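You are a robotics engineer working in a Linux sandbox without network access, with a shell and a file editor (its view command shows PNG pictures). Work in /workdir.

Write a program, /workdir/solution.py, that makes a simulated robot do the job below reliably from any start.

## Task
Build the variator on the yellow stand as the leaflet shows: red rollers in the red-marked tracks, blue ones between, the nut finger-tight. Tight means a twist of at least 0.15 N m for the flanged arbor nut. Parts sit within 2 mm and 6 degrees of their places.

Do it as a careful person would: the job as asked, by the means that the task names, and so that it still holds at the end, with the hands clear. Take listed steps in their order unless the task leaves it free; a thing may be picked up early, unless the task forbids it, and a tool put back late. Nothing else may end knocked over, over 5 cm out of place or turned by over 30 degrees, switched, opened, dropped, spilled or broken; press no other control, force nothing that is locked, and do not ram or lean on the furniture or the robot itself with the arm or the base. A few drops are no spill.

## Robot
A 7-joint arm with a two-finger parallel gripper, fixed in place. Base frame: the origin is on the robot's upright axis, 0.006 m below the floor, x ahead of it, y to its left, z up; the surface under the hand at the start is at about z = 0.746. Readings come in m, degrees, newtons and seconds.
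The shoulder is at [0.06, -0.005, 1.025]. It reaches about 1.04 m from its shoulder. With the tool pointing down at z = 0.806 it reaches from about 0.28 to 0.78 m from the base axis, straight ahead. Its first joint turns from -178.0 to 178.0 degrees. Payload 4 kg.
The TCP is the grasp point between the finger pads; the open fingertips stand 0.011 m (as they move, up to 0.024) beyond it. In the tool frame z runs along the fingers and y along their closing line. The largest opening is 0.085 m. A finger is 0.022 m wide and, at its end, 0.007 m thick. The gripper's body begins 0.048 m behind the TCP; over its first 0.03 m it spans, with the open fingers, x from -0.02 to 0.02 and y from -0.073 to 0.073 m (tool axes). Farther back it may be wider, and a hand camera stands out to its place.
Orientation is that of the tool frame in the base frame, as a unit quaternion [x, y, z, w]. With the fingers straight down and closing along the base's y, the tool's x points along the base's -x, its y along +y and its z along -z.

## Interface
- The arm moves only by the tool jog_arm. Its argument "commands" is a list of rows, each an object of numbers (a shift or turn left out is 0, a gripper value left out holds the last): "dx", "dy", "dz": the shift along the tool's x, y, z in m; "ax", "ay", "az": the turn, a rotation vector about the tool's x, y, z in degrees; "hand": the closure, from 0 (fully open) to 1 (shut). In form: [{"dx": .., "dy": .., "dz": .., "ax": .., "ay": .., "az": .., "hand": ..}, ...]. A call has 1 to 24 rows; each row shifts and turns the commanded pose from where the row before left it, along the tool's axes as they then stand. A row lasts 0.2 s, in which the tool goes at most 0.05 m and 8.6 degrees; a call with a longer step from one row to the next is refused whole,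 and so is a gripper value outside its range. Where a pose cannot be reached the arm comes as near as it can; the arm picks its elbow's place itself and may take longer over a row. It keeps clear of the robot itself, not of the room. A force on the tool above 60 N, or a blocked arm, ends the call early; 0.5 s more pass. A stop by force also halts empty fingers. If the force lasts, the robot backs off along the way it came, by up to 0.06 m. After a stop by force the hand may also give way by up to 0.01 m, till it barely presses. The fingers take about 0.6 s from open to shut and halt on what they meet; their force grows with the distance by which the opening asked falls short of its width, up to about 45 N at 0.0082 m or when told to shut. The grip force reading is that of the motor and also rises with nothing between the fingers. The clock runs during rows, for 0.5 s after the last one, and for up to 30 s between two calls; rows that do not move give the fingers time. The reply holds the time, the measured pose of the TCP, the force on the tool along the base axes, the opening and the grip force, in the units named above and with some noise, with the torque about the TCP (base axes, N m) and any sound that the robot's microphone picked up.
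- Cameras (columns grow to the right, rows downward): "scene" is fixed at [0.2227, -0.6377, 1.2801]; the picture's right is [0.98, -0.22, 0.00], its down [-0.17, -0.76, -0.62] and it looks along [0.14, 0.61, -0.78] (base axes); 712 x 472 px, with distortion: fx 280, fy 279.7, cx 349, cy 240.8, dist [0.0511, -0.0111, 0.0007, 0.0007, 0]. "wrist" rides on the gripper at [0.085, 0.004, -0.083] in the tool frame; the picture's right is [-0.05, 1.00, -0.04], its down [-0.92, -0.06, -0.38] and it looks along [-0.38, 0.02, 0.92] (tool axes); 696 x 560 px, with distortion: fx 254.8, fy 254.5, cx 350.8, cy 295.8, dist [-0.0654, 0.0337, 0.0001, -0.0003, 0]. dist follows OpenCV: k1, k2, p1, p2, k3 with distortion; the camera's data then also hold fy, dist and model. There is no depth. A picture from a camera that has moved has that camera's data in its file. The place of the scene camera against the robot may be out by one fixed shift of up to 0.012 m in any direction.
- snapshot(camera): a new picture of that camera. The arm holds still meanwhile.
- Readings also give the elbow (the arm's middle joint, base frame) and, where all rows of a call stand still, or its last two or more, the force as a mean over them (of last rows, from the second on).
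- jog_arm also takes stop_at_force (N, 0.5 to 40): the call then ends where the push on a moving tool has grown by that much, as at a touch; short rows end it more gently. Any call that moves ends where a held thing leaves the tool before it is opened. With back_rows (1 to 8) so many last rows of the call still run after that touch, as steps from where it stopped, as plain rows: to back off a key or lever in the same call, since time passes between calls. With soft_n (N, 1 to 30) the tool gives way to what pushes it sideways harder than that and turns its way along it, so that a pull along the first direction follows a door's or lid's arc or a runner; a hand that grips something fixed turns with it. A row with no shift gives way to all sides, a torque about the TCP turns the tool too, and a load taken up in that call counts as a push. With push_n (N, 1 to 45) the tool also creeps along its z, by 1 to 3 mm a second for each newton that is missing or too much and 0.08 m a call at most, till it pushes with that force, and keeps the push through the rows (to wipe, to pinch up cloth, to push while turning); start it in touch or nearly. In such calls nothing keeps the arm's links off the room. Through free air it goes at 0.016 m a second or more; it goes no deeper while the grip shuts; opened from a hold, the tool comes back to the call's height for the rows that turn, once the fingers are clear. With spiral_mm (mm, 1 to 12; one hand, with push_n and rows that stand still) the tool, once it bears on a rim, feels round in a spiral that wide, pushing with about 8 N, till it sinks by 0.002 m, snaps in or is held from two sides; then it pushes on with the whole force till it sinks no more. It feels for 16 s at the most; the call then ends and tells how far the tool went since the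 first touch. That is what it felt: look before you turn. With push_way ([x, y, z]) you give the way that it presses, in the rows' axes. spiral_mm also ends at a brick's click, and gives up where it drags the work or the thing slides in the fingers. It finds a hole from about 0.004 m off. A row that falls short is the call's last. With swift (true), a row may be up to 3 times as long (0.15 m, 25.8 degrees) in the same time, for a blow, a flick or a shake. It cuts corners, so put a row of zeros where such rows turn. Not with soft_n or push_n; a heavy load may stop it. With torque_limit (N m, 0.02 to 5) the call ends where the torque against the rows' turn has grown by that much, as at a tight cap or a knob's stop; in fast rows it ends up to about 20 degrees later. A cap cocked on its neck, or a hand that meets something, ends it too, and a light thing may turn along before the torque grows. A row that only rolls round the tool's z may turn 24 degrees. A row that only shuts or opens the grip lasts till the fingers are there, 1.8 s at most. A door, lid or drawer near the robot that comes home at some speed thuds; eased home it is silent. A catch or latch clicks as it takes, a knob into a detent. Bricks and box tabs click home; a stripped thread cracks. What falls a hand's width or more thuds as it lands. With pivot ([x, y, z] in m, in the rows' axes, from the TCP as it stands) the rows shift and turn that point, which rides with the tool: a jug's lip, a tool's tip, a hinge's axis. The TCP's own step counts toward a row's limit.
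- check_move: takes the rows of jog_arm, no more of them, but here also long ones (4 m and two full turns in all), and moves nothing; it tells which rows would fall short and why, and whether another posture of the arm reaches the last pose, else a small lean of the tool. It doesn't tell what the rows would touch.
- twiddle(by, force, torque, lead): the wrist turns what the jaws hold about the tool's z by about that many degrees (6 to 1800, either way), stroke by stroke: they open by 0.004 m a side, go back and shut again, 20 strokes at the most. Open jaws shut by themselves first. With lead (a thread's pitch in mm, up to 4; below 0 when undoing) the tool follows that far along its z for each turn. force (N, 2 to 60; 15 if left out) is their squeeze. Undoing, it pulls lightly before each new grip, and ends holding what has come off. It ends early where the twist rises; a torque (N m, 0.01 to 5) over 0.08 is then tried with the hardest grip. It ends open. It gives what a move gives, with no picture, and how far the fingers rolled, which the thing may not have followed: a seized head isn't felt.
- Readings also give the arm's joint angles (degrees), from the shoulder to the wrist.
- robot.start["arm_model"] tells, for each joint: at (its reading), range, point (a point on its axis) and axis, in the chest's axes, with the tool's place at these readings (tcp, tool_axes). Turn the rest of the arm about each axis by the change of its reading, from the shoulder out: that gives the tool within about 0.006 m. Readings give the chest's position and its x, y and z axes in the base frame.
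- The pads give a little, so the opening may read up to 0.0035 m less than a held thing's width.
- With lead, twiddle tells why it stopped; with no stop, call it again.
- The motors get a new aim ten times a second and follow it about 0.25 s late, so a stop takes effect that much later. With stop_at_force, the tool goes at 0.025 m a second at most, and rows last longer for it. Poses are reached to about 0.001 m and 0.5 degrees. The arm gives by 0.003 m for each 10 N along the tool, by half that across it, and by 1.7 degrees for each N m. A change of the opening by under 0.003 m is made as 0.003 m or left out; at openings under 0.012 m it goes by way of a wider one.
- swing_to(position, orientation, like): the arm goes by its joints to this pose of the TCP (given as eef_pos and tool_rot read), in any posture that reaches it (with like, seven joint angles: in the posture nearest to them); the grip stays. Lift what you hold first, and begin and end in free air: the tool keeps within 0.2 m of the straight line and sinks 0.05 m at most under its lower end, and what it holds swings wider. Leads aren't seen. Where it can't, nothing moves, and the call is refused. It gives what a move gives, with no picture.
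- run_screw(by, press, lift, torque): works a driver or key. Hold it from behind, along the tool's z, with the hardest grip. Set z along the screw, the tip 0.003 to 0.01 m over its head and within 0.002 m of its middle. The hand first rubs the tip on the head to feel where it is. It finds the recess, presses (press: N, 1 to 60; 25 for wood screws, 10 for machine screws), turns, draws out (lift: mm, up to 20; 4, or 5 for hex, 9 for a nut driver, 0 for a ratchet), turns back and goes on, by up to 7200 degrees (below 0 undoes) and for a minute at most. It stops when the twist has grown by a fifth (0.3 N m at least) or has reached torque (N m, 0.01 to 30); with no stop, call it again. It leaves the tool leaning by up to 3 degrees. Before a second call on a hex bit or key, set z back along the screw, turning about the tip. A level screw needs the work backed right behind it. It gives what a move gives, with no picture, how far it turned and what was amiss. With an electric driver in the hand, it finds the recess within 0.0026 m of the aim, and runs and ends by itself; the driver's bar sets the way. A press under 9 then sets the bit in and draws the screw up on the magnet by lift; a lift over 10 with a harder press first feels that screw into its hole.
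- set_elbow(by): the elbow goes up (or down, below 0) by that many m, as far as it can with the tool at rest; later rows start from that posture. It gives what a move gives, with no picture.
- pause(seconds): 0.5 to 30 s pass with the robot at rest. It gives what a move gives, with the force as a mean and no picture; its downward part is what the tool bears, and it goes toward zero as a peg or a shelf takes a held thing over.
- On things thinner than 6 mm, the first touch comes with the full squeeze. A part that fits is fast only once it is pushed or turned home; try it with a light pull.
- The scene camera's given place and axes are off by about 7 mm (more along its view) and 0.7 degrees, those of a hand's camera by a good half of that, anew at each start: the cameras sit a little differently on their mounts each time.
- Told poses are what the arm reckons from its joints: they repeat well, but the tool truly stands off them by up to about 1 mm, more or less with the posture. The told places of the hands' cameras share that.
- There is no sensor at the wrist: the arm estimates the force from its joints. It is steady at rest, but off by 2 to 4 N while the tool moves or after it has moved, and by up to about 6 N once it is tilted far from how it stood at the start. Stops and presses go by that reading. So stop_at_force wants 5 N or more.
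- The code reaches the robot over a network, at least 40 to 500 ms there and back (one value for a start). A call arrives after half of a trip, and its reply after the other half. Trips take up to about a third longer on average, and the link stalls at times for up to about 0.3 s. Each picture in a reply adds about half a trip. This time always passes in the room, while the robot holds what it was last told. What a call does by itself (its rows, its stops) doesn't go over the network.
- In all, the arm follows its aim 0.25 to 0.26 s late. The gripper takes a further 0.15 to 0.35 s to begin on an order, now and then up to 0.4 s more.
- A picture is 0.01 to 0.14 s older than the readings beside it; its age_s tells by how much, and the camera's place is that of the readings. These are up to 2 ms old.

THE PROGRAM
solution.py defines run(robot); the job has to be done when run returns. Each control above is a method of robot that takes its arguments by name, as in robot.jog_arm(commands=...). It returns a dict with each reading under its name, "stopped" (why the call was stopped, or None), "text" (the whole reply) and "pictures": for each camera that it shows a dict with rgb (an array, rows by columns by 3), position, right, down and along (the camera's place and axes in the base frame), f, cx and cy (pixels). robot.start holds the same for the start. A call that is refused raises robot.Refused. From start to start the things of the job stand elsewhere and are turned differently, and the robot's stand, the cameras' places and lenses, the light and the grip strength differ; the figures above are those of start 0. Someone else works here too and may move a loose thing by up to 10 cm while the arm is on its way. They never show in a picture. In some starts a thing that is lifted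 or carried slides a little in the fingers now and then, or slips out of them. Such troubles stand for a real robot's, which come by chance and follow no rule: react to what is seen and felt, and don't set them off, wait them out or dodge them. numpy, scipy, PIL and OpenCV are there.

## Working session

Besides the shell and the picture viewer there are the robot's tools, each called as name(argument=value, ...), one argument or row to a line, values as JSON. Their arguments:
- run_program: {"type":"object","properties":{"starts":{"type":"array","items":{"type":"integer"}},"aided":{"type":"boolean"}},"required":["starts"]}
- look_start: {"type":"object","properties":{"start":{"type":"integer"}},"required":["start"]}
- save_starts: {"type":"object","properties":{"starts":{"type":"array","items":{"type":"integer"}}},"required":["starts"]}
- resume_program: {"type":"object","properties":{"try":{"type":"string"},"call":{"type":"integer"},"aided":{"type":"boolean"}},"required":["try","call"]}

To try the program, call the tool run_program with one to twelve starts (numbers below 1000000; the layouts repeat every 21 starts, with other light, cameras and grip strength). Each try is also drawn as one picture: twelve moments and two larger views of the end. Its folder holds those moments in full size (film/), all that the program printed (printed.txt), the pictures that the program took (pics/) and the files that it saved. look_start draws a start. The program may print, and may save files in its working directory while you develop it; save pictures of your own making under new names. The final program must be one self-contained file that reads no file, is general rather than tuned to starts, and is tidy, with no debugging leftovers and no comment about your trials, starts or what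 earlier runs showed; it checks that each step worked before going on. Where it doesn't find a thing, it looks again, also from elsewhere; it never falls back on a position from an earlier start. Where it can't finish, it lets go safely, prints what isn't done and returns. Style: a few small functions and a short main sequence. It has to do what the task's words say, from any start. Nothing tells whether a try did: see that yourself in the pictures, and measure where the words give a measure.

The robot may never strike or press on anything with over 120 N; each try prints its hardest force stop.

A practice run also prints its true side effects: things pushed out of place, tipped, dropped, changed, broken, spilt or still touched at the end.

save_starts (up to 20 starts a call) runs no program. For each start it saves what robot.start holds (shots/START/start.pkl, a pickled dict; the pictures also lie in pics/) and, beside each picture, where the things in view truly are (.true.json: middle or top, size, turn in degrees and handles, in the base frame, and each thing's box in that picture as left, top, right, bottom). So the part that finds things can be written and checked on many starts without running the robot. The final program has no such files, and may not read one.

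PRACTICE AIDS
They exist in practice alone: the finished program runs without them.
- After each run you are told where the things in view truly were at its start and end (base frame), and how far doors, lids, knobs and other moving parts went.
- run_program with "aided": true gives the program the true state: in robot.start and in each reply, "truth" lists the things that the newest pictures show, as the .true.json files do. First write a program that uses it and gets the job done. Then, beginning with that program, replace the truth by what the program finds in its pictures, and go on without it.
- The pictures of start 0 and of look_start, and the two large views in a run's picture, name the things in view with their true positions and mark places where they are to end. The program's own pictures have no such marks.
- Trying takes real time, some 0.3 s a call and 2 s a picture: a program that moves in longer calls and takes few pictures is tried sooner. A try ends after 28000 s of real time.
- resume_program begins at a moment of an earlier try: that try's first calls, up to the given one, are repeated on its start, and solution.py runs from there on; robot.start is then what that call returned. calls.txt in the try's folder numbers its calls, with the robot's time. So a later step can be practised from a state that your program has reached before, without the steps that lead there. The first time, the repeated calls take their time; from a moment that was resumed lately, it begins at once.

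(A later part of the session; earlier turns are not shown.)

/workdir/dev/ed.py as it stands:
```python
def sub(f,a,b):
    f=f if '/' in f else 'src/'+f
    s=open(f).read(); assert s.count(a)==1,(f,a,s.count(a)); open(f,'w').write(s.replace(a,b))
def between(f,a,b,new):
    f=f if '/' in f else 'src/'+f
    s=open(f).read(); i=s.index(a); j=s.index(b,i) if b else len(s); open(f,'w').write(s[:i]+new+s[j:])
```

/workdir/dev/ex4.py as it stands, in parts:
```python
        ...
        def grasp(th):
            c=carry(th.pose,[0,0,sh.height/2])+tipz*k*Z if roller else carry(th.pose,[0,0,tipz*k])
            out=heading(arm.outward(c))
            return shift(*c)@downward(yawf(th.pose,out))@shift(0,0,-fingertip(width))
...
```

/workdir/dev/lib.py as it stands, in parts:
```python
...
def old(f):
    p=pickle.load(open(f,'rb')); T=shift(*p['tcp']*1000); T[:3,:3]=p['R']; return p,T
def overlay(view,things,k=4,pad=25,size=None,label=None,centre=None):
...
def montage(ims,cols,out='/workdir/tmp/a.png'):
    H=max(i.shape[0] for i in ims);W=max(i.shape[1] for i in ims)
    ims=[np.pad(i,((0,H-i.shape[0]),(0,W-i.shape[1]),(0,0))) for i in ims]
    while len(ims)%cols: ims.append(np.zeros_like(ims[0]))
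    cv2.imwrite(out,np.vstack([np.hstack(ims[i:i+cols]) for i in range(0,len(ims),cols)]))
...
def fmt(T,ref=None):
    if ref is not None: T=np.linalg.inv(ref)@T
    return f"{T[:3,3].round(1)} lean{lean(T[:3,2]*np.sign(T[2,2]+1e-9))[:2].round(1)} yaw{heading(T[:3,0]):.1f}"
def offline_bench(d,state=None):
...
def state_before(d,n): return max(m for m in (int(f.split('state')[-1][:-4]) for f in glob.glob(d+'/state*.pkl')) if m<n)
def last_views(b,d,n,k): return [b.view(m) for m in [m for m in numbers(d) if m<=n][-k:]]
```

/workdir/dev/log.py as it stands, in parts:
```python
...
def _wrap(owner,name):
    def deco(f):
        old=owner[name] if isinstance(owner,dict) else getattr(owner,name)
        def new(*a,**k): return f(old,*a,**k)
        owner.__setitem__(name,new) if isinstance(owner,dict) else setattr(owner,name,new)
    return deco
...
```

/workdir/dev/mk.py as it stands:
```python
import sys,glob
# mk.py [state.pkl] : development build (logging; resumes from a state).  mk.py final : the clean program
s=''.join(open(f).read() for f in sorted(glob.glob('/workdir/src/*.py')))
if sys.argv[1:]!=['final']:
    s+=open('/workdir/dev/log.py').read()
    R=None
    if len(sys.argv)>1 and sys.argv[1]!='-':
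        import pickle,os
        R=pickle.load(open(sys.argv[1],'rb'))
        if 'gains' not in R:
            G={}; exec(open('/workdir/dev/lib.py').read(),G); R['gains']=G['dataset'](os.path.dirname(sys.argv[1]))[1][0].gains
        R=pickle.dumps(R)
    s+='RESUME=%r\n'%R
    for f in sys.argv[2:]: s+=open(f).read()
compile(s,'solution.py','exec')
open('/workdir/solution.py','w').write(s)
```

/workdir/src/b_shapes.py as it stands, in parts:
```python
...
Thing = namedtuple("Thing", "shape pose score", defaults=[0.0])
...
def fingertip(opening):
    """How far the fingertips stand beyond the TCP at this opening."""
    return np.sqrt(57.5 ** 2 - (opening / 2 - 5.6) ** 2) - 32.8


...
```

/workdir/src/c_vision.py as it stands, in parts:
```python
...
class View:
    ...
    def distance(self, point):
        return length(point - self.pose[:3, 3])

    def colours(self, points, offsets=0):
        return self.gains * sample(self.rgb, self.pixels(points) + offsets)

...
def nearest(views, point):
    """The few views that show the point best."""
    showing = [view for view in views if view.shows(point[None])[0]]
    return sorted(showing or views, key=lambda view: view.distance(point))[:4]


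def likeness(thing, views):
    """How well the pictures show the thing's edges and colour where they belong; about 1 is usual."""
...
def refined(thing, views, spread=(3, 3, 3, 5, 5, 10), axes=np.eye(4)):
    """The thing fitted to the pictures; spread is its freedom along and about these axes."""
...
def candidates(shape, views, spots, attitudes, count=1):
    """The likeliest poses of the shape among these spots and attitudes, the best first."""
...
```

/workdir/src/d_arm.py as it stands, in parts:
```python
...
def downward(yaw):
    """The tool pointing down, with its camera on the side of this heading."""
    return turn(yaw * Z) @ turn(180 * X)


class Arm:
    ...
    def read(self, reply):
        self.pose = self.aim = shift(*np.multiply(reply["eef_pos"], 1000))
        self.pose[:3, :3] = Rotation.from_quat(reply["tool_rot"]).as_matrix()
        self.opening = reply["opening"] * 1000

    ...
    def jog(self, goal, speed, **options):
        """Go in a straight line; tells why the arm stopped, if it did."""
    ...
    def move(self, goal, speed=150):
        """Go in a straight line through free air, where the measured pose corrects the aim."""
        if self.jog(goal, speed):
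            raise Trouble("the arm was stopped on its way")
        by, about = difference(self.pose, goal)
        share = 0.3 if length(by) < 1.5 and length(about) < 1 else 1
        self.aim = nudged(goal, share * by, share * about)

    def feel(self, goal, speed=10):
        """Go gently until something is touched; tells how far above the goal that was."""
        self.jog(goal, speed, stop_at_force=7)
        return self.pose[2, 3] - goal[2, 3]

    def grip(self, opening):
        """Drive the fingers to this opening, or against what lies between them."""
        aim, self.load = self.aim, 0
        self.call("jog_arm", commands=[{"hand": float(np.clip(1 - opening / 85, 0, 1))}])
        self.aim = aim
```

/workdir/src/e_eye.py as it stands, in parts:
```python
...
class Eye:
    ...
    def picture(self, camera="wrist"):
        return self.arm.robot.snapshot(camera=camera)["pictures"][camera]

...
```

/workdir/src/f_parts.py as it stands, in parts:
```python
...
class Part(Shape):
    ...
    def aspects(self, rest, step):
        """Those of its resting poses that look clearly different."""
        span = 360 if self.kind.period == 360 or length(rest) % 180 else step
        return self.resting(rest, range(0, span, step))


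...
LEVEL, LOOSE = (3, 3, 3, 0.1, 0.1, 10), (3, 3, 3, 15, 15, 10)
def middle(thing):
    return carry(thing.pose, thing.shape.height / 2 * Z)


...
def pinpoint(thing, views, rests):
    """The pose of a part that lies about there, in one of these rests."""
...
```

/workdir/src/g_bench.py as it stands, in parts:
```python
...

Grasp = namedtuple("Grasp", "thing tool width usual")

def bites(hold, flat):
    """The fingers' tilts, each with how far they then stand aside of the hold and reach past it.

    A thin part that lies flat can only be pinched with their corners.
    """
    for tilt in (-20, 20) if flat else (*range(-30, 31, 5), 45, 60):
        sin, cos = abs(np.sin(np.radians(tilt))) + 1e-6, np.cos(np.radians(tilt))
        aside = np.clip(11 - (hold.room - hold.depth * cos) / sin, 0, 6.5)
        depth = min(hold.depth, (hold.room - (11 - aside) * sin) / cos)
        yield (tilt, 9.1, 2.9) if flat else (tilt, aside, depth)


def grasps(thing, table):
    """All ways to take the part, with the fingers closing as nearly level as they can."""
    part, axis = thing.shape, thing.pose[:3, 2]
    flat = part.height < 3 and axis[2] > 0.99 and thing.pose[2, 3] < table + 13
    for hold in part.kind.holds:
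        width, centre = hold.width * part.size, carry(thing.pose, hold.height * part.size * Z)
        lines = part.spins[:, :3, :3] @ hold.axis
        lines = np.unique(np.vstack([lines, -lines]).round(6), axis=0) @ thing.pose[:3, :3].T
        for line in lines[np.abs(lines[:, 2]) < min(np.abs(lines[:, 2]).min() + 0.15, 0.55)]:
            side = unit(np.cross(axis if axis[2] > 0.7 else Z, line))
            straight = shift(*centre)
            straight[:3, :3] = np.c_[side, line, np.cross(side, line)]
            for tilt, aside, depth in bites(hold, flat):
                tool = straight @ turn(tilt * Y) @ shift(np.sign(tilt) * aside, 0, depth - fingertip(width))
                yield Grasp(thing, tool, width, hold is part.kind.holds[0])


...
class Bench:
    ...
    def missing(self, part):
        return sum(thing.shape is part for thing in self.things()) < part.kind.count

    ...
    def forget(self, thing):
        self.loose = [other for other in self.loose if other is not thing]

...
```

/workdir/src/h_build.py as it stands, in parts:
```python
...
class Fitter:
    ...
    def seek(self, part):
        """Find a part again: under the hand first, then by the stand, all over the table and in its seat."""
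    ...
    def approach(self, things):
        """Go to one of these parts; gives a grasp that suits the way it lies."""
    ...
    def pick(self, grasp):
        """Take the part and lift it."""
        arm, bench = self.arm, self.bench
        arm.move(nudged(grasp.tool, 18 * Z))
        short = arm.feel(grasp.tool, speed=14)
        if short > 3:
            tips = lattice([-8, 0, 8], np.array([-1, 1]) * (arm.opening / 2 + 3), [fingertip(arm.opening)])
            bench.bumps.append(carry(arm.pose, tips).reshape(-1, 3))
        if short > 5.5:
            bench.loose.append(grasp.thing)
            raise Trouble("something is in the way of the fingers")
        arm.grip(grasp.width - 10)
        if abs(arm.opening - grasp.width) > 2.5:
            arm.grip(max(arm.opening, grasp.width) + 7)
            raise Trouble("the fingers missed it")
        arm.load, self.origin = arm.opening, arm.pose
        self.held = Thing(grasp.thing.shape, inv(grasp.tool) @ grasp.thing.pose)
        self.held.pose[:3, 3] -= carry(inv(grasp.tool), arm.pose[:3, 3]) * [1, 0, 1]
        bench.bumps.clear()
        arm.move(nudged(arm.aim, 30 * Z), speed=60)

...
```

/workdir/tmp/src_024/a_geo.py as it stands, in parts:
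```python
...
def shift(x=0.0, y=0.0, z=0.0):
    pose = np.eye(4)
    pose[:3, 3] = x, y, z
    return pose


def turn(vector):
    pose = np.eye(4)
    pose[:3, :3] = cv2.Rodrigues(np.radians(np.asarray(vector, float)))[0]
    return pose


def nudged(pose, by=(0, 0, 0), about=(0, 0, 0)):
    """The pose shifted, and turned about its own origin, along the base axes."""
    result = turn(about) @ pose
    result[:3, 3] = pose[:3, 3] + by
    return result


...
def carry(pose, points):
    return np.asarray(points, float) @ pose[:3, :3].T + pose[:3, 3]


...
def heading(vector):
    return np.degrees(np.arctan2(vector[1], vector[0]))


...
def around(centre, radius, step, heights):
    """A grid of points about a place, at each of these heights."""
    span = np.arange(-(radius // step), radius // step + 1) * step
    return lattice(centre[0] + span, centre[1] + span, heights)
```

```bash
cd /workdir && grep -l "press" runs/*/printed.txt | while read f; do echo $f; cut -c1-130 $f; done; sed -n '/^\[106\]/,/^\[110\]/p;/^\[125\]/,/^\[129\]/p' runs/028_start74/log.txt | cut -c1-150
```

```text
runs/025_start4/printed.txt
trouble it is not where it was seen
shim press 5 sq 2 tilt 0: width 31.6 short 3.4 F 12.8 -> 13.9 dz 1.6 w 28.8 3.8 -> 30.5 0.0 (1, 0)
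shim press 9 sq 2 tilt 0: width 31.6 short 3.4 F 14.5 -> 14.5 dz 2.2 w 26.0 3.8 -> 30.0 0.0 (1, 0)
shim press 0 sq 2 tilt 0: width 31.6 short 3.3 F 9.2 -> 8.8 dz 1.1 w 30.5 1.0 -> 29.7 0.0 (1, 0)
shim press 3 sq 4 tilt 12: width 31.6 short 3.7 F 10.4 -> 9.8 dz 0.7 w 30.5 15.7 -> 30.5 15.7 (24, 1)
shim press 5 sq 1 tilt 0: width 31.6 short 3.2 F 14.3 -> 13.7 dz 0.7 w 30.8 4.3 -> 30.8 3.8 (22, 0)
shim press 3 sq 4 tilt 0: width 31.6 short 3.4 F 5.5 -> 7.7 dz 1.1 w 29.7 13.5 -> 26.9 0.3 (1, 0)
shim press 9 sq 10 tilt 0: width 31.6 short 3.3 F 17.4 -> 18.8 dz 0.4 w 30.0 25.4 -> 19.3 0.0 (1, 0)
washer press 5 sq 10 tilt 0: width 27.6 short 3.4 F 13.0 -> 1.3 dz 3.0 w 15.1 0.4 -> 18.5 0.0 (1, 0)
washer press 5 sq 2 tilt 0: width 27.6 short 3.1 F 13.5 -> 12.5 dz 0.7 w 27.2 25.8 -> 27.2 25.8 (23, 0)
washer press 9 sq 2 tilt 0: width 27.6 short 2.9 F 19.1 -> 18.6 dz 2.7 w 22.4 2.2 -> 25.2 0.1 (1, 0)
washer press 0 sq 2 tilt 0: width 27.6 short 3.6 F 6.1 -> 7.0 dz 0.4 w 27.2 25.4 -> 27.2 26.0 (27, 0)
washer press 3 sq 4 tilt 12: width 27.6 short 3.6 F 10.5 -> 10.6 dz 0.7 w 27.2 15.6 -> 27.2 15.1 (25, 0)
washer press 5 sq 1 tilt 0: width 27.6 short 3.3 F 11.4 -> 12.2 dz 0.4 w 27.2 3.2 -> 27.2 3.6 (23, 0)
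washer press 3 sq 4 tilt 0: width 27.6 short 2.6 F 8.9 -> 9.2 dz 0.4 w 27.2 17.7 -> 27.2 17.7 (26, 0)
washer press 9 sq 10 tilt 0: width 27.6 short 2.8 F 15.9 -> 17.4 dz 1.5 w 27.2 22.7 -> 27.2 21.8 (19, 0)
The variator is built and its nut is tight.
runs/025_start6/printed.txt
shim press 5 sq 10 tilt 0: width 31.5 short 3.2 F 16.4 -> 20.6 dz 2.4 w 19.6 5.1 -> 21.6 0.1 (1, 0)
shim press 5 sq 2 tilt 0: width 31.5 short 3.5 F 9.7 -> 12.9 dz 2.1 w 26.8 2.4 -> 30.0 0.0 (1, 0)
shim press 9 sq 2 tilt 0: width 31.5 short 3.4 F 18.4 -> 21.1 dz 1.7 w 27.6 4.6 -> 30.0 0.1 (1, 0)
shim press 0 sq 2 tilt 0: width 31.5 short 3.3 F 1.1 -> 3.0 dz 1.3 w 30.0 0.0 -> 30.0 0.0 (1, 0)
shim press 3 sq 4 tilt 12: width 31.5 short 3.6 F 6.4 -> 8.2 dz 0.5 w 30.8 14.9 -> 30.8 14.7 (27, 0)
shim press 5 sq 1 tilt 0: width 31.5 short 3.0 F 11.3 -> 14.0 dz 2.6 w 22.4 4.0 -> 30.4 0.1 (1, 0)
trouble it is not where it was seen
shim press 9 sq 10 tilt 0: width 31.5 short 4.0 F 19.3 -> 22.0 dz 2.2 w 20.0 5.1 -> 22.0 0.4 (1, 0)
washer press 5 sq 10 tilt 0: width 27.6 short 3.9 F 10.7 -> 1.4 dz 2.8 w 17.2 0.2 -> 17.2 0.0 (1, 0)
washer press 5 sq 2 tilt 0: width 27.6 short 3.4 F 15.9 -> 21.4 dz 2.2 w 21.6 2.7 -> 23.2 0.1 (1, 0)
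washer press 9 sq 2 tilt 0: width 27.6 short 3.5 F 19.3 -> 22.6 dz 2.3 w 23.2 4.1 -> 26.0 0.1 (1, 0)
washer press 0 sq 2 tilt 0: width 27.6 short 3.2 F 2.0 -> 4.2 dz 1.7 w 26.0 0.7 -> 26.0 0.1 (1, 0)
washer press 3 sq 4 tilt 12: width 27.6 short 4.0 F 6.9 -> 11.1 dz 2.5 w 22.0 1.6 -> 23.2 0.1 (1, 0)
washer press 5 sq 1 tilt 0: width 27.6 short 3.5 F 11.2 -> 12.9 dz 1.5 w 27.6 2.1 -> 26.4 0.1 (1, 0)
washer press 3 sq 4 tilt 0: width 27.6 short 3.7 F 6.9 -> 9.9 dz 2.6 w 20.0 1.9 -> 23.6 0.1 (1, 0)
washer press 9 sq 10 tilt 0: width 27.6 short 2.7 F 19.1 -> 1.9 dz 4.5 w 12.8 0.0 -> 18.4 0.1 (1, 0)
The variator is built and its nut is tight.
runs/026_start10/printed.txt
shim press 3 sq 4 tilt 12: width 31.3 short 3.0 F 11.3 -> 10.9 dz 0.2 w 30.4 17.3 -> 30.4 16.3 (26, 1)
shim press 3 sq 4 tilt 20: width 31.3 short 3.0 F 7.2 -> 7.2 dz 0.6 w 30.4 17.3 -> 30.4 17.3 (29, 0)
shim press 3 sq 4 tilt 30: width 31.3 short 3.6 F 13.6 -> 14.2 dz 0.7 w 30.4 17.1 -> 30.4 17.0 (25, 0)
shim press 1.5 sq 10 tilt 20: width 31.3 short 3.0 F 2.8 -> 3.0 dz 0.5 w 30.4 34.0 -> 30.4 33.6 (30, 0)
shim press 0 sq 4 tilt 20: width 31.3 short 2.9 F -0.5 -> 1.7 dz 0.4 w 30.4 17.0 -> 30.4 17.1 (31, 0)
shim press 3 sq 3 tilt -20: width 31.3 short 30.0 F 2.5 -> 2.0 dz -0.4 w 28.1 0.0 -> 28.1 0.0 (2, 0)
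shim press 6 sq 4 tilt 20: width 31.3 short 2.9 F 12.6 -> 13.1 dz 0.8 w 30.4 17.4 -> 25.1 0.0 (2, 0)
shim press 3 sq 4 tilt 7: width 31.3 short 2.2 F 6.0 -> 9.8 dz 2.0 w 27.0 1.5 -> 26.2 0.1 (2, 0)
shim press 3 sq 10 tilt 30: width 31.3 short 3.4 F 12.8 -> 14.8 dz 1.4 w 21.7 11.1 -> 21.3 0.0 (2, 0)
washer press 3 sq 4 tilt 12: width 27.4 short 2.8 F 8.7 -> 6.9 dz 0.3 w 27.4 17.5 -> 22.0 0.0 (2, 0)
washer press 3 sq 4 tilt 20: width 27.4 short 3.4 F 9.5 -> 9.1 dz 0.2 w 27.0 17.5 -> 27.0 16.9 (25, 0)
washer press 3 sq 4 tilt 30: width 27.4 short 3.1 F 8.6 -> 8.2 dz 0.4 w 27.0 17.1 -> 27.0 17.1 (26, 0)
washer press 1.5 sq 10 tilt 20: width 27.4 short 3.1 F 2.2 -> 3.2 dz 0.5 w 27.0 40.0 -> 27.0 39.7 (30, 0)
washer press 0 sq 4 tilt 20: width 27.4 short 3.1 F 4.8 -> 4.6 dz 0.4 w 27.0 16.4 -> 27.0 16.7 (29, 0)
washer press 3 sq 3 tilt -20: width 27.4 short 15.6 F -0.6 -> -0.6 dz -0.1 w 24.7 0.1 -> 24.7 0.0 (2, 0)
washer press 6 sq 4 tilt 20: width 27.4 short 3.0 F 8.8 -> 8.0 dz 0.2 w 27.0 17.3 -> 27.0 17.3 (26, 0)
washer press 3 sq 4 tilt 7: width 27.4 short 2.4 F 7.1 -> 8.5 dz 0.1 w 27.0 17.5 -> 27.0 17.5 (26, 0)
washer press 3 sq 10 tilt 30: width 27.4 short 3.0 F 9.3 -> 7.3 dz 0.5 w 27.0 39.7 -> 27.0 40.2 (25, 0)
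The variator is built and its nut is tight.
runs/026_start4/printed.txt
shim press 3 sq 4 tilt 12: width 31.6 short 2.9 F 9.8 -> 1.1 dz 2.3 w 27.2 0.0 -> 27.2 0.1 (1, 0)
shim press 3 sq 4 tilt 20: width 31.6 short 3.0 F 10.4 -> 8.5 dz 0.8 w 30.5 17.0 -> 30.8 16.7 (25, 0)
trouble it is not where it was seen
shim press 1.5 sq 10 tilt 20: width 31.6 short 15.4 F 2.7 -> 2.4 dz 0.1 w 21.3 0.0 -> 21.3 0.0 (1, 0)
shim press 0 sq 4 tilt 20: width 31.6 short 9.0 F 0.5 -> 0.7 dz 0.4 w 27.2 0.2 -> 27.2 0.2 (1, 0)
shim press 3 sq 3 tilt -20: width 31.6 short 3.7 F 10.4 -> 3.2 dz 1.7 w 28.8 0.5 -> 28.3 0.0 (1, 0)
shim press 6 sq 4 tilt 20: width 31.6 short 8.1 F 2.2 -> 2.9 dz 0.8 w 28.0 0.1 -> 28.0 0.1 (1, 0)
shim press 3 sq 4 tilt 7: width 31.6 short 3.5 F 6.0 -> 6.1 dz 1.2 w 28.8 0.1 -> 27.7 0.1 (1, 0)
trouble it is not clear how it lies
washer press 3 sq 4 tilt 12: width 27.6 short 3.0 F 12.2 -> 13.3 dz 2.3 w 20.7 3.2 -> 24.1 0.1 (1, 0)
washer press 3 sq 4 tilt 20: width 27.6 short 3.3 F 11.3 -> 2.9 dz 2.3 w 23.5 0.6 -> 23.5 0.0 (1, 0)
washer press 3 sq 4 tilt 30: width 27.6 short 2.6 F 11.4 -> 12.6 dz 0.4 w 27.2 15.9 -> 27.2 15.3 (26, 0)
washer press 1.5 sq 10 tilt 20: width 27.6 short 3.0 F 7.9 -> 7.6 dz 0.4 w 26.9 25.1 -> 26.9 24.9 (26, 0)
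washer press 0 sq 4 tilt 20: width 27.6 short 2.6 F 7.1 -> 8.2 dz 0.9 w 27.2 15.2 -> 27.2 15.5 (29, 0)
washer press 3 sq 3 tilt -20: width 27.6 short 16.2 F 1.9 -> 1.9 dz -0.1 w 24.9 0.0 -> 24.9 0.2 (1, 0)
washer press 6 sq 4 tilt 20: width 27.6 short 3.2 F 14.8 -> 13.7 dz 0.5 w 27.2 15.9 -> 27.2 15.2 (22, 0)
washer press 3 sq 4 tilt 7: width 27.6 short 2.4 F 8.3 -> 8.8 dz 0.7 w 27.2 16.4 -> 27.2 16.3 (25, 0)
washer press 3 sq 10 tilt 30: width 27.6 short 3.2 F 13.5 -> 12.4 dz 0.4 w 27.2 26.6 -> 27.2 26.2 (25, 0)
The variator is built and its nut is tight.
runs/026_start6/printed.txt
shim press 3 sq 4 tilt 12: width 31.5 short 3.3 F 14.1 -> 13.2 dz 0.5 w 30.4 15.2 -> 30.4 16.0 (25, 1)
shim press 3 sq 4 tilt 20: width 31.5 short 2.7 F 11.5 -> 9.1 dz 0.6 w 30.4 15.6 -> 30.4 15.1 (25, 1)
shim press 3 sq 4 tilt 30: width 31.5 short 3.1 F 7.0 -> 6.8 dz 0.4 w 30.8 15.4 -> 30.8 15.8 (28, 0)
trouble it is not where it was seen
shim press 0 sq 4 tilt 20: width 31.5 short 4.8 F 2.7 -> 3.4 dz 2.3 w 27.2 0.1 -> 27.2 0.1 (1, 0)
shim press 3 sq 3 tilt -20: width 31.5 short 3.4 F 12.8 -> 11.8 dz 0.5 w 30.8 15.2 -> 30.8 15.7 (25, 0)
shim press 6 sq 4 tilt 20: width 31.5 short 8.8 F 3.7 -> 4.4 dz 1.1 w 27.2 0.1 -> 27.2 0.2 (1, 0)
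shim press 3 sq 4 tilt 7: width 31.5 short 12.3 F 5.6 -> 4.1 dz -1.0 w 27.6 0.0 -> 27.6 0.0 (1, 0)
shim press 3 sq 10 tilt 30: width 31.5 short 3.5 F 7.4 -> 7.2 dz 0.6 w 30.4 25.4 -> 30.4 25.3 (28, 0)
washer press 3 sq 4 tilt 12: width 27.6 short 2.9 F 10.2 -> 11.6 dz 0.4 w 27.2 15.6 -> 21.6 0.1 (1, 0)
washer press 3 sq 4 tilt 20: width 27.6 short 3.4 F 12.7 -> 13.4 dz 0.5 w 27.2 15.8 -> 27.2 16.2 (25, 0)
washer press 3 sq 4 tilt 30: width 27.6 short 3.1 F 10.3 -> 11.4 dz 0.4 w 26.8 14.3 -> 20.0 0.1 (1, 0)
washer press 1.5 sq 10 tilt 20: width 27.6 short 3.8 F 2.0 -> 5.8 dz 0.4 w 27.2 25.0 -> 27.2 25.5 (29, 0)
washer press 0 sq 4 tilt 20: width 27.6 short 3.0 F 5.6 -> 6.1 dz 0.4 w 27.2 15.3 -> 27.2 15.7 (29, 0)
washer press 3 sq 3 tilt -20: width 27.6 short 2.9 F 7.6 -> 7.1 dz 0.4 w 27.2 14.8 -> 27.2 14.6 (28, 0)
washer press 6 sq 4 tilt 20: width 27.6 short 3.4 F 19.1 -> 21.2 dz 0.4 w 27.2 15.0 -> 27.2 15.4 (22, 0)
washer press 3 sq 4 tilt 7: width 27.6 short 3.2 F 6.6 -> 6.2 dz 0.6 w 27.2 15.5 -> 27.2 15.9 (28, 0)
washer press 3 sq 10 tilt 30: width 27.6 short 3.4 F 7.4 -> 5.5 dz 0.4 w 27.2 24.7 -> 27.2 24.8 (29, 0)
The variator is built and its nut is tight.
[106]  grasp shim 1.13 [ 423.4 -404.5    1. ] r544 t0 truth[ 0.4 -0.1 -1. ] t0 | tilt -20 yaw -1 w 31.3 0s
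[107]     jog_arm 1  [ 422.6 -402.4  776.9] F [0.9, -0.4, -1.9] M [0.22, 0.28, 0.05] w 38.4 0.0 q347 [2.1, 57.1, 0.7] t 195.1 
[108]     jog_arm 7 {'stop_at_force': 7} [ 423.2 -403.3  760.8] F [0.7, 2.3, 2.8] M [-0.13, 0.42, 0.16] w 38.4 0.4 q347 [2.2, 57.0, 0.6] t 197.1 
[109]     jog_arm 1  [ 424.4 -405.   763.1] F [1.7, 0.6, 6.1] M [-0.29, 0.48, -0.01] w 22.4 2.2 q347 [2.2, 56.9, 0.6] t 202.7 
[110]     jog_arm 1  [ 424.5 -405.1  763.3] F [1.3, 1.4, -1.3] M [-0.16, 0.4, 0.01] w 38.9 0.1 q347 [2.3, 57.0, 0.6] t 204.5 
[125]  grasp shim 1.12 [ 423.8 -405.     1.5] r544 t0 truth[ 0.  -0.2 -0.3] t0 | tilt -20 yaw -1 w 31.3 0s
[126]     jog_arm 1  [ 423.  -404.4  777.3] F [1.0, 2.0, -2.3] M [-0.15, 0.26, 0.3] w 39.2 0.1 q347 [1.3, 56.3, -0.1] t 225.4 
[127]     jog_arm 7 {'stop_at_force': 7} [ 422.7 -404.4  760.8] F [1.4, 2.2, 0.2] M [-0.14, 0.07, 0.3] w 39.2 0.5 q347 [1.3, 56.6, 0.0] t 227.4 
[128]     jog_arm 1  [ 423.9 -405.5  763.1] F [2.3, 0.8, 3.6] M [-0.05, 0.2, 0.09] w 22.1 1.3 q347 [1.2, 56.5, 0.2] t 232.9 
[129]     jog_arm 1  [ 423.9 -405.4  763.2] F [2.0, 1.3, -2.7] M [0.01, 0.24, 0.09] w 38.4 0.1 q347 [1.2, 56.5, 0.2] t 234.5 
```

```bash
cd /workdir && ls runs/028_start74/state* runs/028_start75/state* | head -30 | tr '\n' ' '; cat > dev/x_flat.py <<'E'

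@_wrap(Fitter,'install')
def _(old,self,part):
    if part.kind.name not in ('shim',): return
    arm,bench=self.arm,self.bench
    mine=lambda:[t for t in bench.loose if t.shape is part][0]
    self.seek(part); thing=mine(); bench.forget(thing)
    for press,steps in ((0,(-10,)),(0,(1,-2.5,-6)),(2,(1,-2.5,-6)),(2,(-10,)),(2,(2,-4)),(0,(-1,-5)),(2,(-1,-5))):
      for tilt in (-20,20,30):
        try:
            g=self.approach([thing]); thing=g.thing
            tool=shift(*middle(thing))@downward(heading(g.tool[:,0]))@turn(tilt*Y)@shift((11-3.5*np.sin(np.radians(abs(tilt)))-.7)*np.sign(tilt),0,2.9-fingertip(g.width))
            arm.move(nudged(tool,30*Z)); arm.move(nudged(tool,18*Z)); short=arm.feel(tool,14)
            if short>4.5: short=arm.feel(tool,14)
            if press: arm.jog(nudged(arm.aim,-press*Z),10)
            F=arm.robot.last['contact_force'][2]; z=arm.pose[2,3]; roll=np.degrees(arm.pose[2,1]); W=[]
            for s in steps: arm.grip(g.width+s); W.append(round(arm.opening-g.width,1))
            ff=arm.robot.last['finger_force']; dz=arm.pose[2,3]-z
            arm.jog(nudged(arm.aim,30*Z),40); w2=arm.opening; f2=arm.robot.last['finger_force']
            print('OK  ' if f2>3 else 'FAIL',f'press {press} {steps} tilt {tilt}: short {short:.1f} F {F} roll {roll:.2f} dz {dz:.1f} {W} {ff}',flush=True)
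            if f2>3: arm.move(nudged(tool,10*Z)); arm.feel(tool); arm.grip(g.width+7); arm.move(nudged(arm.aim,30*Z))
        except Trouble as e:
            print('trouble',e); self.seek(part); thing=mine(); bench.forget(thing)
    bench.loose.append(thing)
E
python3 dev/mk.py runs/028_start74/state092.pkl dev/x_flat.py
```

```text
runs/028_start74/state027.pkl runs/028_start74/state041.pkl runs/028_start74/state077.pkl runs/028_start74/state092.pkl runs/028_start74/state110.pkl runs/028_start74/state129.pkl runs/028_start74/state148.pkl runs/028_start74/state167.pkl runs/028_start74/state186.pkl runs/028_start74/state206.pkl runs/028_start74/state220.pkl runs/028_start74/state238.pkl runs/028_start74/state273.pkl runs/028_start74/state288.pkl runs/028_start74/state322.pkl runs/028_start74/state337.pkl runs/028_start74/state378.pkl runs/028_start74/state406.pkl runs/028_start74/state424.pkl runs/028_start74/state436.pkl runs/028_start74/state471.pkl runs/028_start74/state486.pkl runs/028_start74/state520.pkl runs/028_start74/state548.pkl runs/028_start74/state576.pkl runs/028_start74/state591.pkl runs/028_start74/state625.pkl runs/028_start74/state640.pkl runs/028_start74/state681.pkl runs/028_start74/state709.pkl 
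```

resume_program(
  try="028_start74",
  call=92,
  aided=true,
)

```text
start 74: the program ran to its end; ended at 634 s after 334 calls; force stops 0; side effects: none; picture: runs/029_start74/film.png
truly, at the start (base frame, m): finned drive face middle [0.777, -0.102, 0.759], turned 57.0 degrees; brass shim middle [0.32, -0.427, 0.754], turned -139.0 degrees; long sliding boss middle [0.527, -0.161, 0.764], turned 24.0 degrees; movable drive face middle [0.624, -0.224, 0.764], turned 55.0 degrees; red weight roller middle [0.363, -0.584, 0.753], turned 54.0 degrees; blue weight roller middle [0.306, -0.54, 0.753], turned 68.0 degrees; red weight roller middle [0.402, -0.473, 0.753], turned 75.0 degrees; blue weight roller middle [0.422, -0.573, 0.753], turned 39.0 degrees; red weight roller middle [0.43, -0.528, 0.753], turned 93.0 degrees; blue weight roller middle [0.39, -0.612, 0.753], turned 139.0 degrees; notched ramp plate middle [0.613, -0.039, 0.761], turned 169.0 degrees; slide guide middle [0.363, -0.467, 0.751], turned 71.0 degrees; slide guide middle [0.355, -0.686, 0.751], turned 143.0 degrees; slide guide middle [0.369, -0.519, 0.751], turned 64.0 degrees; short spacer collar middle [0.279, -0.503, 0.75], turned 146.0 degrees; arbor washer middle [0.234, -0.531, 0.754], turned 49.0 degrees
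truly, at the end (base frame, m): finned drive face middle [0.545, -0.387, 0.773], turned 30.0 degrees; brass shim middle [0.437, -0.428, 0.737], turned -133.0 degrees; long sliding boss middle [0.527, -0.161, 0.764], turned 24.0 degrees; movable drive face middle [0.624, -0.224, 0.764], turned 55.0 degrees; red weight roller middle [0.363, -0.584, 0.753], turned 54.0 degrees; blue weight roller middle [0.306, -0.54, 0.753], turned 68.0 degrees; red weight roller middle [0.402, -0.473, 0.753], turned 75.0 degrees; blue weight roller middle [0.422, -0.573, 0.753], turned 39.0 degrees; red weight roller middle [0.43, -0.528, 0.753], turned 93.0 degrees; blue weight roller middle [0.39, -0.612, 0.753], turned 139.0 degrees; notched ramp plate middle [0.613, -0.039, 0.761], turned 169.0 degrees; slide guide middle [0.363, -0.467, 0.751], turned 71.0 degrees; slide guide middle [0.355, -0.686, 0.751], turned 143.0 degrees; slide guide middle [0.369, -0.519, 0.751], turned 64.0 degrees; short spacer collar middle [0.279, -0.503, 0.75], turned 146.0 degrees; arbor washer middle [0.234, -0.531, 0.754], turned 49.0 degrees
FAIL press 0 (-10,) tilt -20: short 2.0 F 2.5 roll 0.22 dz 2.4 [np.float64(-8.9)] 1.8
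FAIL press 0 (-10,) tilt 20: short 1.7 F 4.7 roll -0.01 dz 2.3 [np.float64(-9.7)] 1.6
FAIL press 0 (-10,) tilt 30: short 2.0 F 4.7 roll 0.01 dz 1.3 [np.float64(-9.2)] 1.9
FAIL press 0 (1, -2.5, -6) tilt -20: short 1.4 F 0.6 roll 0.08 dz 2.0 [np.float64(-1.3), np.float64(-1.3), np.float64(-5.8)] 0.0
FAIL press 0 (1, -2.5, -6) tilt 20: short 6.8 F 2.0 roll -0.39 dz -1.0 [np.float64(1.5), np.float64(-2.5), np.float64(-6.4)] 0.2
FAIL press 0 (1, -2.5, -6) tilt 30: short 3.6 F 1.4 roll -0.00 dz 1.3 [np.float64(0.6), np.float64(-1.6), np.float64(-5.8)] 0.2
FAIL press 2 (1, -2.5, -6) tilt -20: short 1.4 F 2.6 roll -0.04 dz 2.1 [np.float64(0.6), np.float64(-1.3), np.float64(-5.8)] 0.5
FAIL press 2 (1, -2.5, -6) tilt 20: short 1.5 F 7.5 roll 0.03 dz 2.7 [np.float64(-0.8), np.float64(-0.8), np.float64(-5.8)] 0.0
FAIL press 2 (1, -2.5, -6) tilt 30: short 2.7 F 5.7 roll -0.12 dz 0.9 [np.float64(1.2), np.float64(-2.2), np.float64(-6.1)] 0.0
trouble it is not where it was seen
FAIL press 2 (-10,) tilt 20: short 9.6 F 3.1 roll -0.27 dz 1.7 [np.float64(-8.9)] 2.7
FAIL press 2 (-10,) tilt 30: short 8.3 F 4.1 roll -0.02 dz 1.3 [np.float64(-8.6)] 2.4
OK   press 2 (2, -4) tilt -20: short 2.7 F 6.0 roll 0.03 dz 0.6 [np.float64(2.0), np.float64(-0.8)] 5.3
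FAIL press 2 (2, -4) tilt 20: short 9.9 F 3.7 roll -0.23 dz 1.1 [np.float64(2.3), np.float64(-2.5)] 2.5
FAIL press 2 (2, -4) tilt 30: short 8.1 F 3.7 roll 0.09 dz 0.4 [np.float64(2.6), np.float64(-2.5)] 2.3
OK   press 0 (-1, -5) tilt -20: short 2.0 F 1.7 roll -0.07 dz 0.9 [np.float64(-0.8), np.float64(-0.8)] 18.8
FAIL press 0 (-1, -5) tilt 20: short 10.3 F 2.1 roll 0.12 dz 0.8 [np.float64(-0.8), np.float64(-4.4)] 0.5
FAIL press 0 (-1, -5) tilt 30: short 8.5 F 1.9 roll -0.06 dz 1.0 [np.float64(-0.5), np.float64(-4.1)] 0.8
OK   press 2 (-1, -5) tilt -20: short 2.3 F 5.1 roll -0.10 dz 1.0 [np.float64(-0.8), np.float64(-0.8)] 18.7
FAIL press 2 (-1, -5) tilt 20: short 9.7 F 3.4 roll -0.09 dz 0.9 [np.float64(-0.2), np.float64(-4.1)] 2.5
FAIL press 2 (-1, -5) tilt 30: short 7.6 F 5.7 roll 0.03 dz 0.6 [np.float64(-0.2), np.float64(-4.1)] 2.1
The variator is built and its nut is tight.
```

```bash
cd /workdir && python3 - <<'E'
exec(open('dev/ed.py').read())
sub('g_bench.py','"thing tool width usual"','"thing tool width squeeze usual"')
sub('g_bench.py','can only be pinched with their corners.','can only be pinched with their corners, and lightly.')
sub('g_bench.py','Grasp(thing, tool, width, hold is','Grasp(thing, tool, width, 4 if flat else 10, hold is')
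sub('h_build.py','arm.grip(grasp.width - 10)','arm.grip(grasp.width - grasp.squeeze)')
E
cat > dev/x_flat.py <<'E'

@_wrap(Fitter,'install')
def _(old,self,part):
    if part.kind.name not in ('shim',): return
    arm,bench=self.arm,self.bench
    for i in range(8):
        try:
            if bench.missing(part): self.seek(part)
            g=self.approach([t for t in bench.loose if t.shape is part]); self.pick(g)
            print('OK',round(arm.opening-g.width,1),arm.robot.last['finger_force'])
            arm.move(nudged(g.tool,10*Z)); arm.feel(g.tool); arm.grip(g.width+7); arm.move(nudged(arm.aim,30*Z)); bench.loose.append(g.thing)
        except Trouble as e: print('trouble',e)
    old(self,part)
E
python3 dev/mk.py runs/028_start74/state092.pkl dev/x_flat.py
```

```text
(no output)
```

resume_program(
  try="028_start74",
  call=92,
  aided=true,
)

```text
start 74: the program ran to its end; ended at 452 s after 189 calls; force stops 0; side effects: none; picture: runs/030_start74/film.png
truly, at the start (base frame, m): finned drive face middle [0.777, -0.102, 0.759], turned 57.0 degrees; brass shim middle [0.32, -0.427, 0.754], turned -139.0 degrees; long sliding boss middle [0.527, -0.161, 0.764], turned 24.0 degrees; movable drive face middle [0.624, -0.224, 0.764], turned 55.0 degrees; red weight roller middle [0.363, -0.584, 0.753], turned 54.0 degrees; blue weight roller middle [0.306, -0.54, 0.753], turned 68.0 degrees; red weight roller middle [0.402, -0.473, 0.753], turned 75.0 degrees; blue weight roller middle [0.422, -0.573, 0.753], turned 39.0 degrees; red weight roller middle [0.43, -0.528, 0.753], turned 93.0 degrees; blue weight roller middle [0.39, -0.612, 0.753], turned 139.0 degrees; notched ramp plate middle [0.613, -0.039, 0.761],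 turned 169.0 degrees; slide guide middle [0.363, -0.467, 0.751], turned 71.0 degrees; slide guide middle [0.355, -0.686, 0.751], turned 143.0 degrees; slide guide middle [0.369, -0.519, 0.751], turned 64.0 degrees; short spacer collar middle [0.279, -0.503, 0.75], turned 146.0 degrees; arbor washer middle [0.234, -0.531, 0.754], turned 49.0 degrees
truly, at the end (base frame, m): finned drive face middle [0.545, -0.387, 0.773], turned 30.0 degrees; brass shim middle [0.545, -0.388, 0.787], turned -166.0 degrees; long sliding boss middle [0.527, -0.161, 0.764], turned 24.0 degrees; movable drive face middle [0.624, -0.224, 0.764], turned 55.0 degrees; red weight roller middle [0.363, -0.584, 0.753], turned 54.0 degrees; blue weight roller middle [0.306, -0.54, 0.753], turned 68.0 degrees; red weight roller middle [0.402, -0.473, 0.753], turned 75.0 degrees; blue weight roller middle [0.422, -0.573, 0.753], turned 39.0 degrees; red weight roller middle [0.43, -0.528, 0.753], turned 93.0 degrees; blue weight roller middle [0.39, -0.612, 0.753], turned 139.0 degrees; notched ramp plate middle [0.613, -0.039, 0.761], turned 169.0 degrees; slide guide middle [0.363, -0.467, 0.751], turned 71.0 degrees; slide guide middle [0.355, -0.686, 0.751], turned 143.0 degrees; slide guide middle [0.369, -0.519, 0.751], turned 64.0 degrees; short spacer collar middle [0.279, -0.503, 0.75], turned 146.0 degrees; arbor washer middle [0.234, -0.531, 0.754], turned 49.0 degrees
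OK -0.8 2.9
trouble the arm was stopped on its way
OK -0.8 5.6
OK -0.8 5.3
OK -0.8 5.0
OK -0.8 4.4
OK -0.8 5.0
OK -0.8 5.8
The variator is built and its nut is tight.
```

```bash
cd /workdir && dev/lg 028_start74 | sed -n '/^\[625\]/,/^\[730\]/p' | cut -c1-150; cat > tmp/t11.py <<'E'
exec(open('/workdir/dev/lib.py').read())
d='runs/028_start74'; b=offline_bench(d,state_before(d,736))
ims=[]
p=b.sh['slide guide']
V=last_views(b,d,752,11)
print([t for v in V for t in v.picture['truth'] if 'guide' in t['name'] and abs(t['centre'][0]-.47)<.02][:1])
c=np.array([470,-337,b.foot[2]+6.])
V=nearest(V,c)
t=pinpoint(Thing(p,shift(*c)),V,p.kind.rests); print(t.score,fmt(t.pose),b.foot,[v.n for v in V])
ims=[overlay(v,t,size=330,pad=60) for v in V]
montage(ims,4)
E
python3 tmp/t11.py
```

```text
[625] confirm [-0.5 0.6 -0.3] 1.03 truth[ 0.5 -0. 0.4] t0 
[625] ATTEMPT slide guide
[625] grasp slide guide 0.81 [ 362.8 -467.3 16.3] r557 t0 | tilt 0 yaw -51 w 15.7 0s
[633] grasp slide guide 1.04 [ 362.6 -467.1 16.8] r556 t0 truth[-0.2 -0.3 1. ] t0 | tilt -0 yaw -53 w 15.7 0s
[637] FAULT drop
[640] TROUBLE FAULT drop
[640] ATTEMPT slide guide
[640] SEEK
[647] look_for slide guide 65s MISSING
[654] look_for slide guide 42s 0.67 [ 375. -541. 1.] t56 
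[654] grasp slide guide 0.86 [ 368.7 -519.5 16. ] r604 t0 | tilt 0 yaw -55 w 15.7 0s
[661] grasp slide guide 1.02 [ 368.3 -519.3 16.5] r604 t0 truth[-0.6 -0.5 0.7] t0 | tilt 0 yaw -58 w 15.7 0s
[670] register [-0. 0.3 -0.2]
[670] face [ 0.2 -0.1 0.2] [-0. -0. -0.] 0.45 err 0.6 spin -3.0
[673] insert [-1.3]
[681] confirm [ 0.4 -0.7 0.1] 0.09 0.03 1.10 truth[ 0.6 0. -0.1] t0 
[681] ATTEMPT slide guide
[681] grasp slide guide 0.95 [ 354.2 -686.1 16.3] r746 t0 | tilt 5 yaw 28 w 15.7 0s
[689] grasp slide guide 1.15 [ 353.5 -685.7 16.2] r746 t0 truth[ 0.6 -0.1 0.4] t0 | tilt 5 yaw 29 w 15.7 0s
[698] register [-0.2 -0.6 0.1]
[698] face [-0. 0.2 0.4] [-0. -0. 0.2] 0.38 err 0.3 spin -2.7
[701] insert [-2.2]
[709] confirm [-0.7 0.1 -0.1] 1.09 truth[ 0.8 0.7 -0.3] t0 
[709] ATTEMPT slide guide
[717] grasp slide guide 0.22 [ 381.1 -539.6 5. ] r628 t90 | tilt -30 yaw -160 w 15.7 1s
[721] TROUBLE it is not where it was seen
[721] ATTEMPT slide guide
[721] SEEK
[729] look_for slide guide 69s MISSING
[736] look_for slide guide 68s MISSING
[752] look_for slide guide 193s MISSING
[752] NOT CONFIRMED [-0.8 -0.4 -0. ] 0.06 truth[-66.6 -35.7 -0.4] t0 
[752] WEAK 0.57 [ 423. -404. -3.] t90
[752] grasp slide guide 0.57 [ 423.3 -404.5 -3.1] r544 t90 | tilt 0 yaw -130 w 11.2 0s
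[756] TROUBLE it is not where it was seen
[756] ATTEMPT slide guide
[756] SEEK
[764] look_for slide guide 61s MISSING
[771] look_for slide guide 68s MISSING
[787] look_for slide guide 212s MISSING
[787] NOT CONFIRMED [-0.7 -0.3 -0. ] 0.04 truth[-66.6 -35.8 -0.4] t0 
[787] WEAK 0.54 [636. -60. 12.] t91
[787] grasp slide guide 0.54 [635.6 -59.8 11.7] r579 t91 | tilt -29 yaw 135 w 11.2 0s
[791] TROUBLE it is not where it was seen
[791] ATTEMPT slide guide
[791] SEEK
[799] look_for slide guide 73s MISSING
[806] look_for slide guide 66s MISSING
[822] look_for slide guide 210s MISSING
[822] NOT CONFIRMED [-0.9 -0.5 -0. ] 0.03 truth[-66.5 -35.6 -0.4] t0 FREE 0.06 [ 2.7 5.5 -1.2] lean[ 24. -11.] yaw-1.6
[822] WEAK 0.77 [ 515. -334. 107.] t146
[822] grasp slide guide 0.77 [ 515. -333.6 107. ] r564 t146 | tilt -5 yaw 123 w 15.7 0s
[826] TROUBLE it is not where it was seen
[826] ATTEMPT slide guide
[826] SEEK
[834] look_for slide guide 64s MISSING
[841] look_for slide guide 68s MISSING
[857] look_for slide guide 205s MISSING
[857] NOT CONFIRMED [-0.7 -0.1 -0. ] 0.02 truth[-66.7 -36. -0.4] t0 FREE 0.11 [ 3.1 -1.9 -3.4] lean[ -9.6 -11. ] yaw1.1
[857] WEAK 0.54 [ 353. -567. 2.] t58
[857] grasp slide guide 0.54 [ 353.2 -567.2 2.5] r638 t58 | tilt 0 yaw 140 w 11.2 0s
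[861] TROUBLE it is not where it was seen
[861] ATTEMPT slide guide
[861] SEEK
[869] look_for slide guide 54s MISSING
[876] look_for slide guide 64s MISSING
[892] look_for slide guide 206s MISSING
[892] NOT CONFIRMED [-0.9 -0.2 -0. ] 0.05 truth[-66.5 -35.9 -0.4] t0 
[892] ATTEMPT slide guide
[892] SEEK
[899] look_for slide guide 69s MISSING
[906] look_for slide guide 66s MISSING
[922] look_for slide guide 192s MISSING
[922] NOT CONFIRMED [-0.7 -0.4 0. ] 0.02 truth[-66.7 -35.7 -0.5] t0 FREE 0.09 [ 3.2 -1.5 -2.2] lean[ -4.9 -13.3] yaw4.2
[922] WEAK 0.51 [ 329. -431. 4.] t119
[929] grasp slide guide 0.24 [ 323.5 -429.3 10.3] r504 t90 | tilt -30 yaw -83 w 15.7 0s
[933] TROUBLE it is not where it was seen
[933] ATTEMPT slide guide
[933] SEEK
[941] WATCHDOG 3361
[{'name': 'slide guide', 'centre': [0.47, -0.337, 0.741], 'size': [0.011, 0.016, 0.014], 'yaw': 63.0, 'tilt': 90, 'foot_top_z': [0.736, 0.747]}]
0.39973626921772204 [ 475.8 -338.8  740.8] lean[38.5 81.3] yaw-103.5 [ 544.37 -387.68  735.16] [734, 736, 746, 744]
```

View /workdir/tmp/a.png

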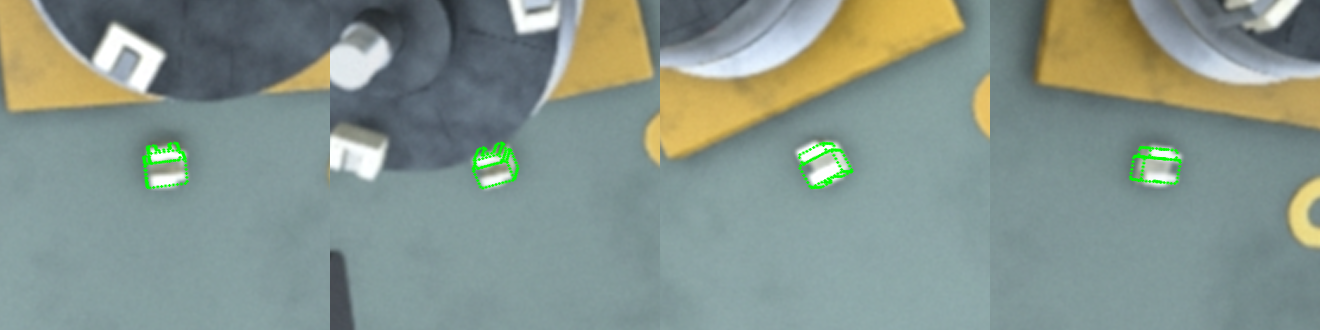

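```bash
cd /workdir && cat > tmp/t11.py <<'E'
exec(open('/workdir/dev/lib.py').read())
d='runs/028_start74'; b=offline_bench(d,state_before(d,736))
ims=[]
p=b.sh['slide guide']
V=last_views(b,d,752,11)
c=np.array([470,-337,b.foot[2]+6.])
V=nearest(V,c)
for rest in p.kind.rests:
    g,=candidates(p,V,around(c,4,.5,b.foot[2]+np.arange(-1,3)),p.aspects(rest,5)); r=refined(g,V,LEVEL)
    g2,=candidates(p,V,around(c,4,2,b.foot[2]+np.arange(1)),p.aspects(rest,30))
    print(rest,round(g2.score,2),round(g.score,2),round(likeness(g,V),2),round(r.score,2),fmt(g.pose),middle(g))
    if rest[1]==-90: T=g
print([v.colours(carry(T.pose,p.body)).mean(0) for v in V],[round(likeness(T,[v]),2) for v in V],[round(v.distance(c)) for v in V])
ims=[overlay(v,T,size=330,pad=8) for v in V]
for v in V: v.visible_edges=lambda t:np.arange(1)
ims+=[overlay(v,T,size=330,pad=8) for v in V]
montage(ims,4)
E
python3 tmp/t11.py
```

```text
[0. 0. 0.] 0.05 0.13 0.22 0.21 [ 472.5 -338.5  734.2] lean[0. 0.] yaw100.0 [ 472.5  -338.5   741.01]
[ 0. 90.  0.] 0.23 0.28 0.52 0.44 [ 476.6 -337.8  741.7] lean[-23.3 -86.9] yaw165.0 [ 470.   -336.    741.74]
[ -0. -90.  -0.] 0.21 0.25 0.4 0.37 [ 474.9 -326.8  741.7] lean[ 81.6 -38. ] yaw65.0 [ 472.   -333.    741.74]
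[90.  0.  0.] 0.02 0.1 0.17 0.15 [ 465.8 -340.2  742. ] lean[-15.6  88.6] yaw100.0 [ 472.5  -339.    741.99]
[-90.  -0.  -0.] 0.02 0.1 0.17 0.27 [ 465.8 -340.2  742. ] lean[-15.6  88.6] yaw-80.0 [ 472.5  -339.    741.99]
[  0. 180.   0.] 0.07 0.12 0.2 0.16 [ 466.5 -341.   747.9] lean[-0.  0.] yaw65.0 [ 466.5  -341.    741.01]
[array([179.55, 173.11, 159.68], dtype=float32), array([177.73, 172.13, 160.04], dtype=float32), array([222.12, 211.19, 197.94], dtype=float32), array([176.86, 171.18, 157.76], dtype=float32)] [np.float64(0.4), np.float64(0.18), np.float64(0.39), np.float64(0.44)] [300, 333, 340, 345]
```

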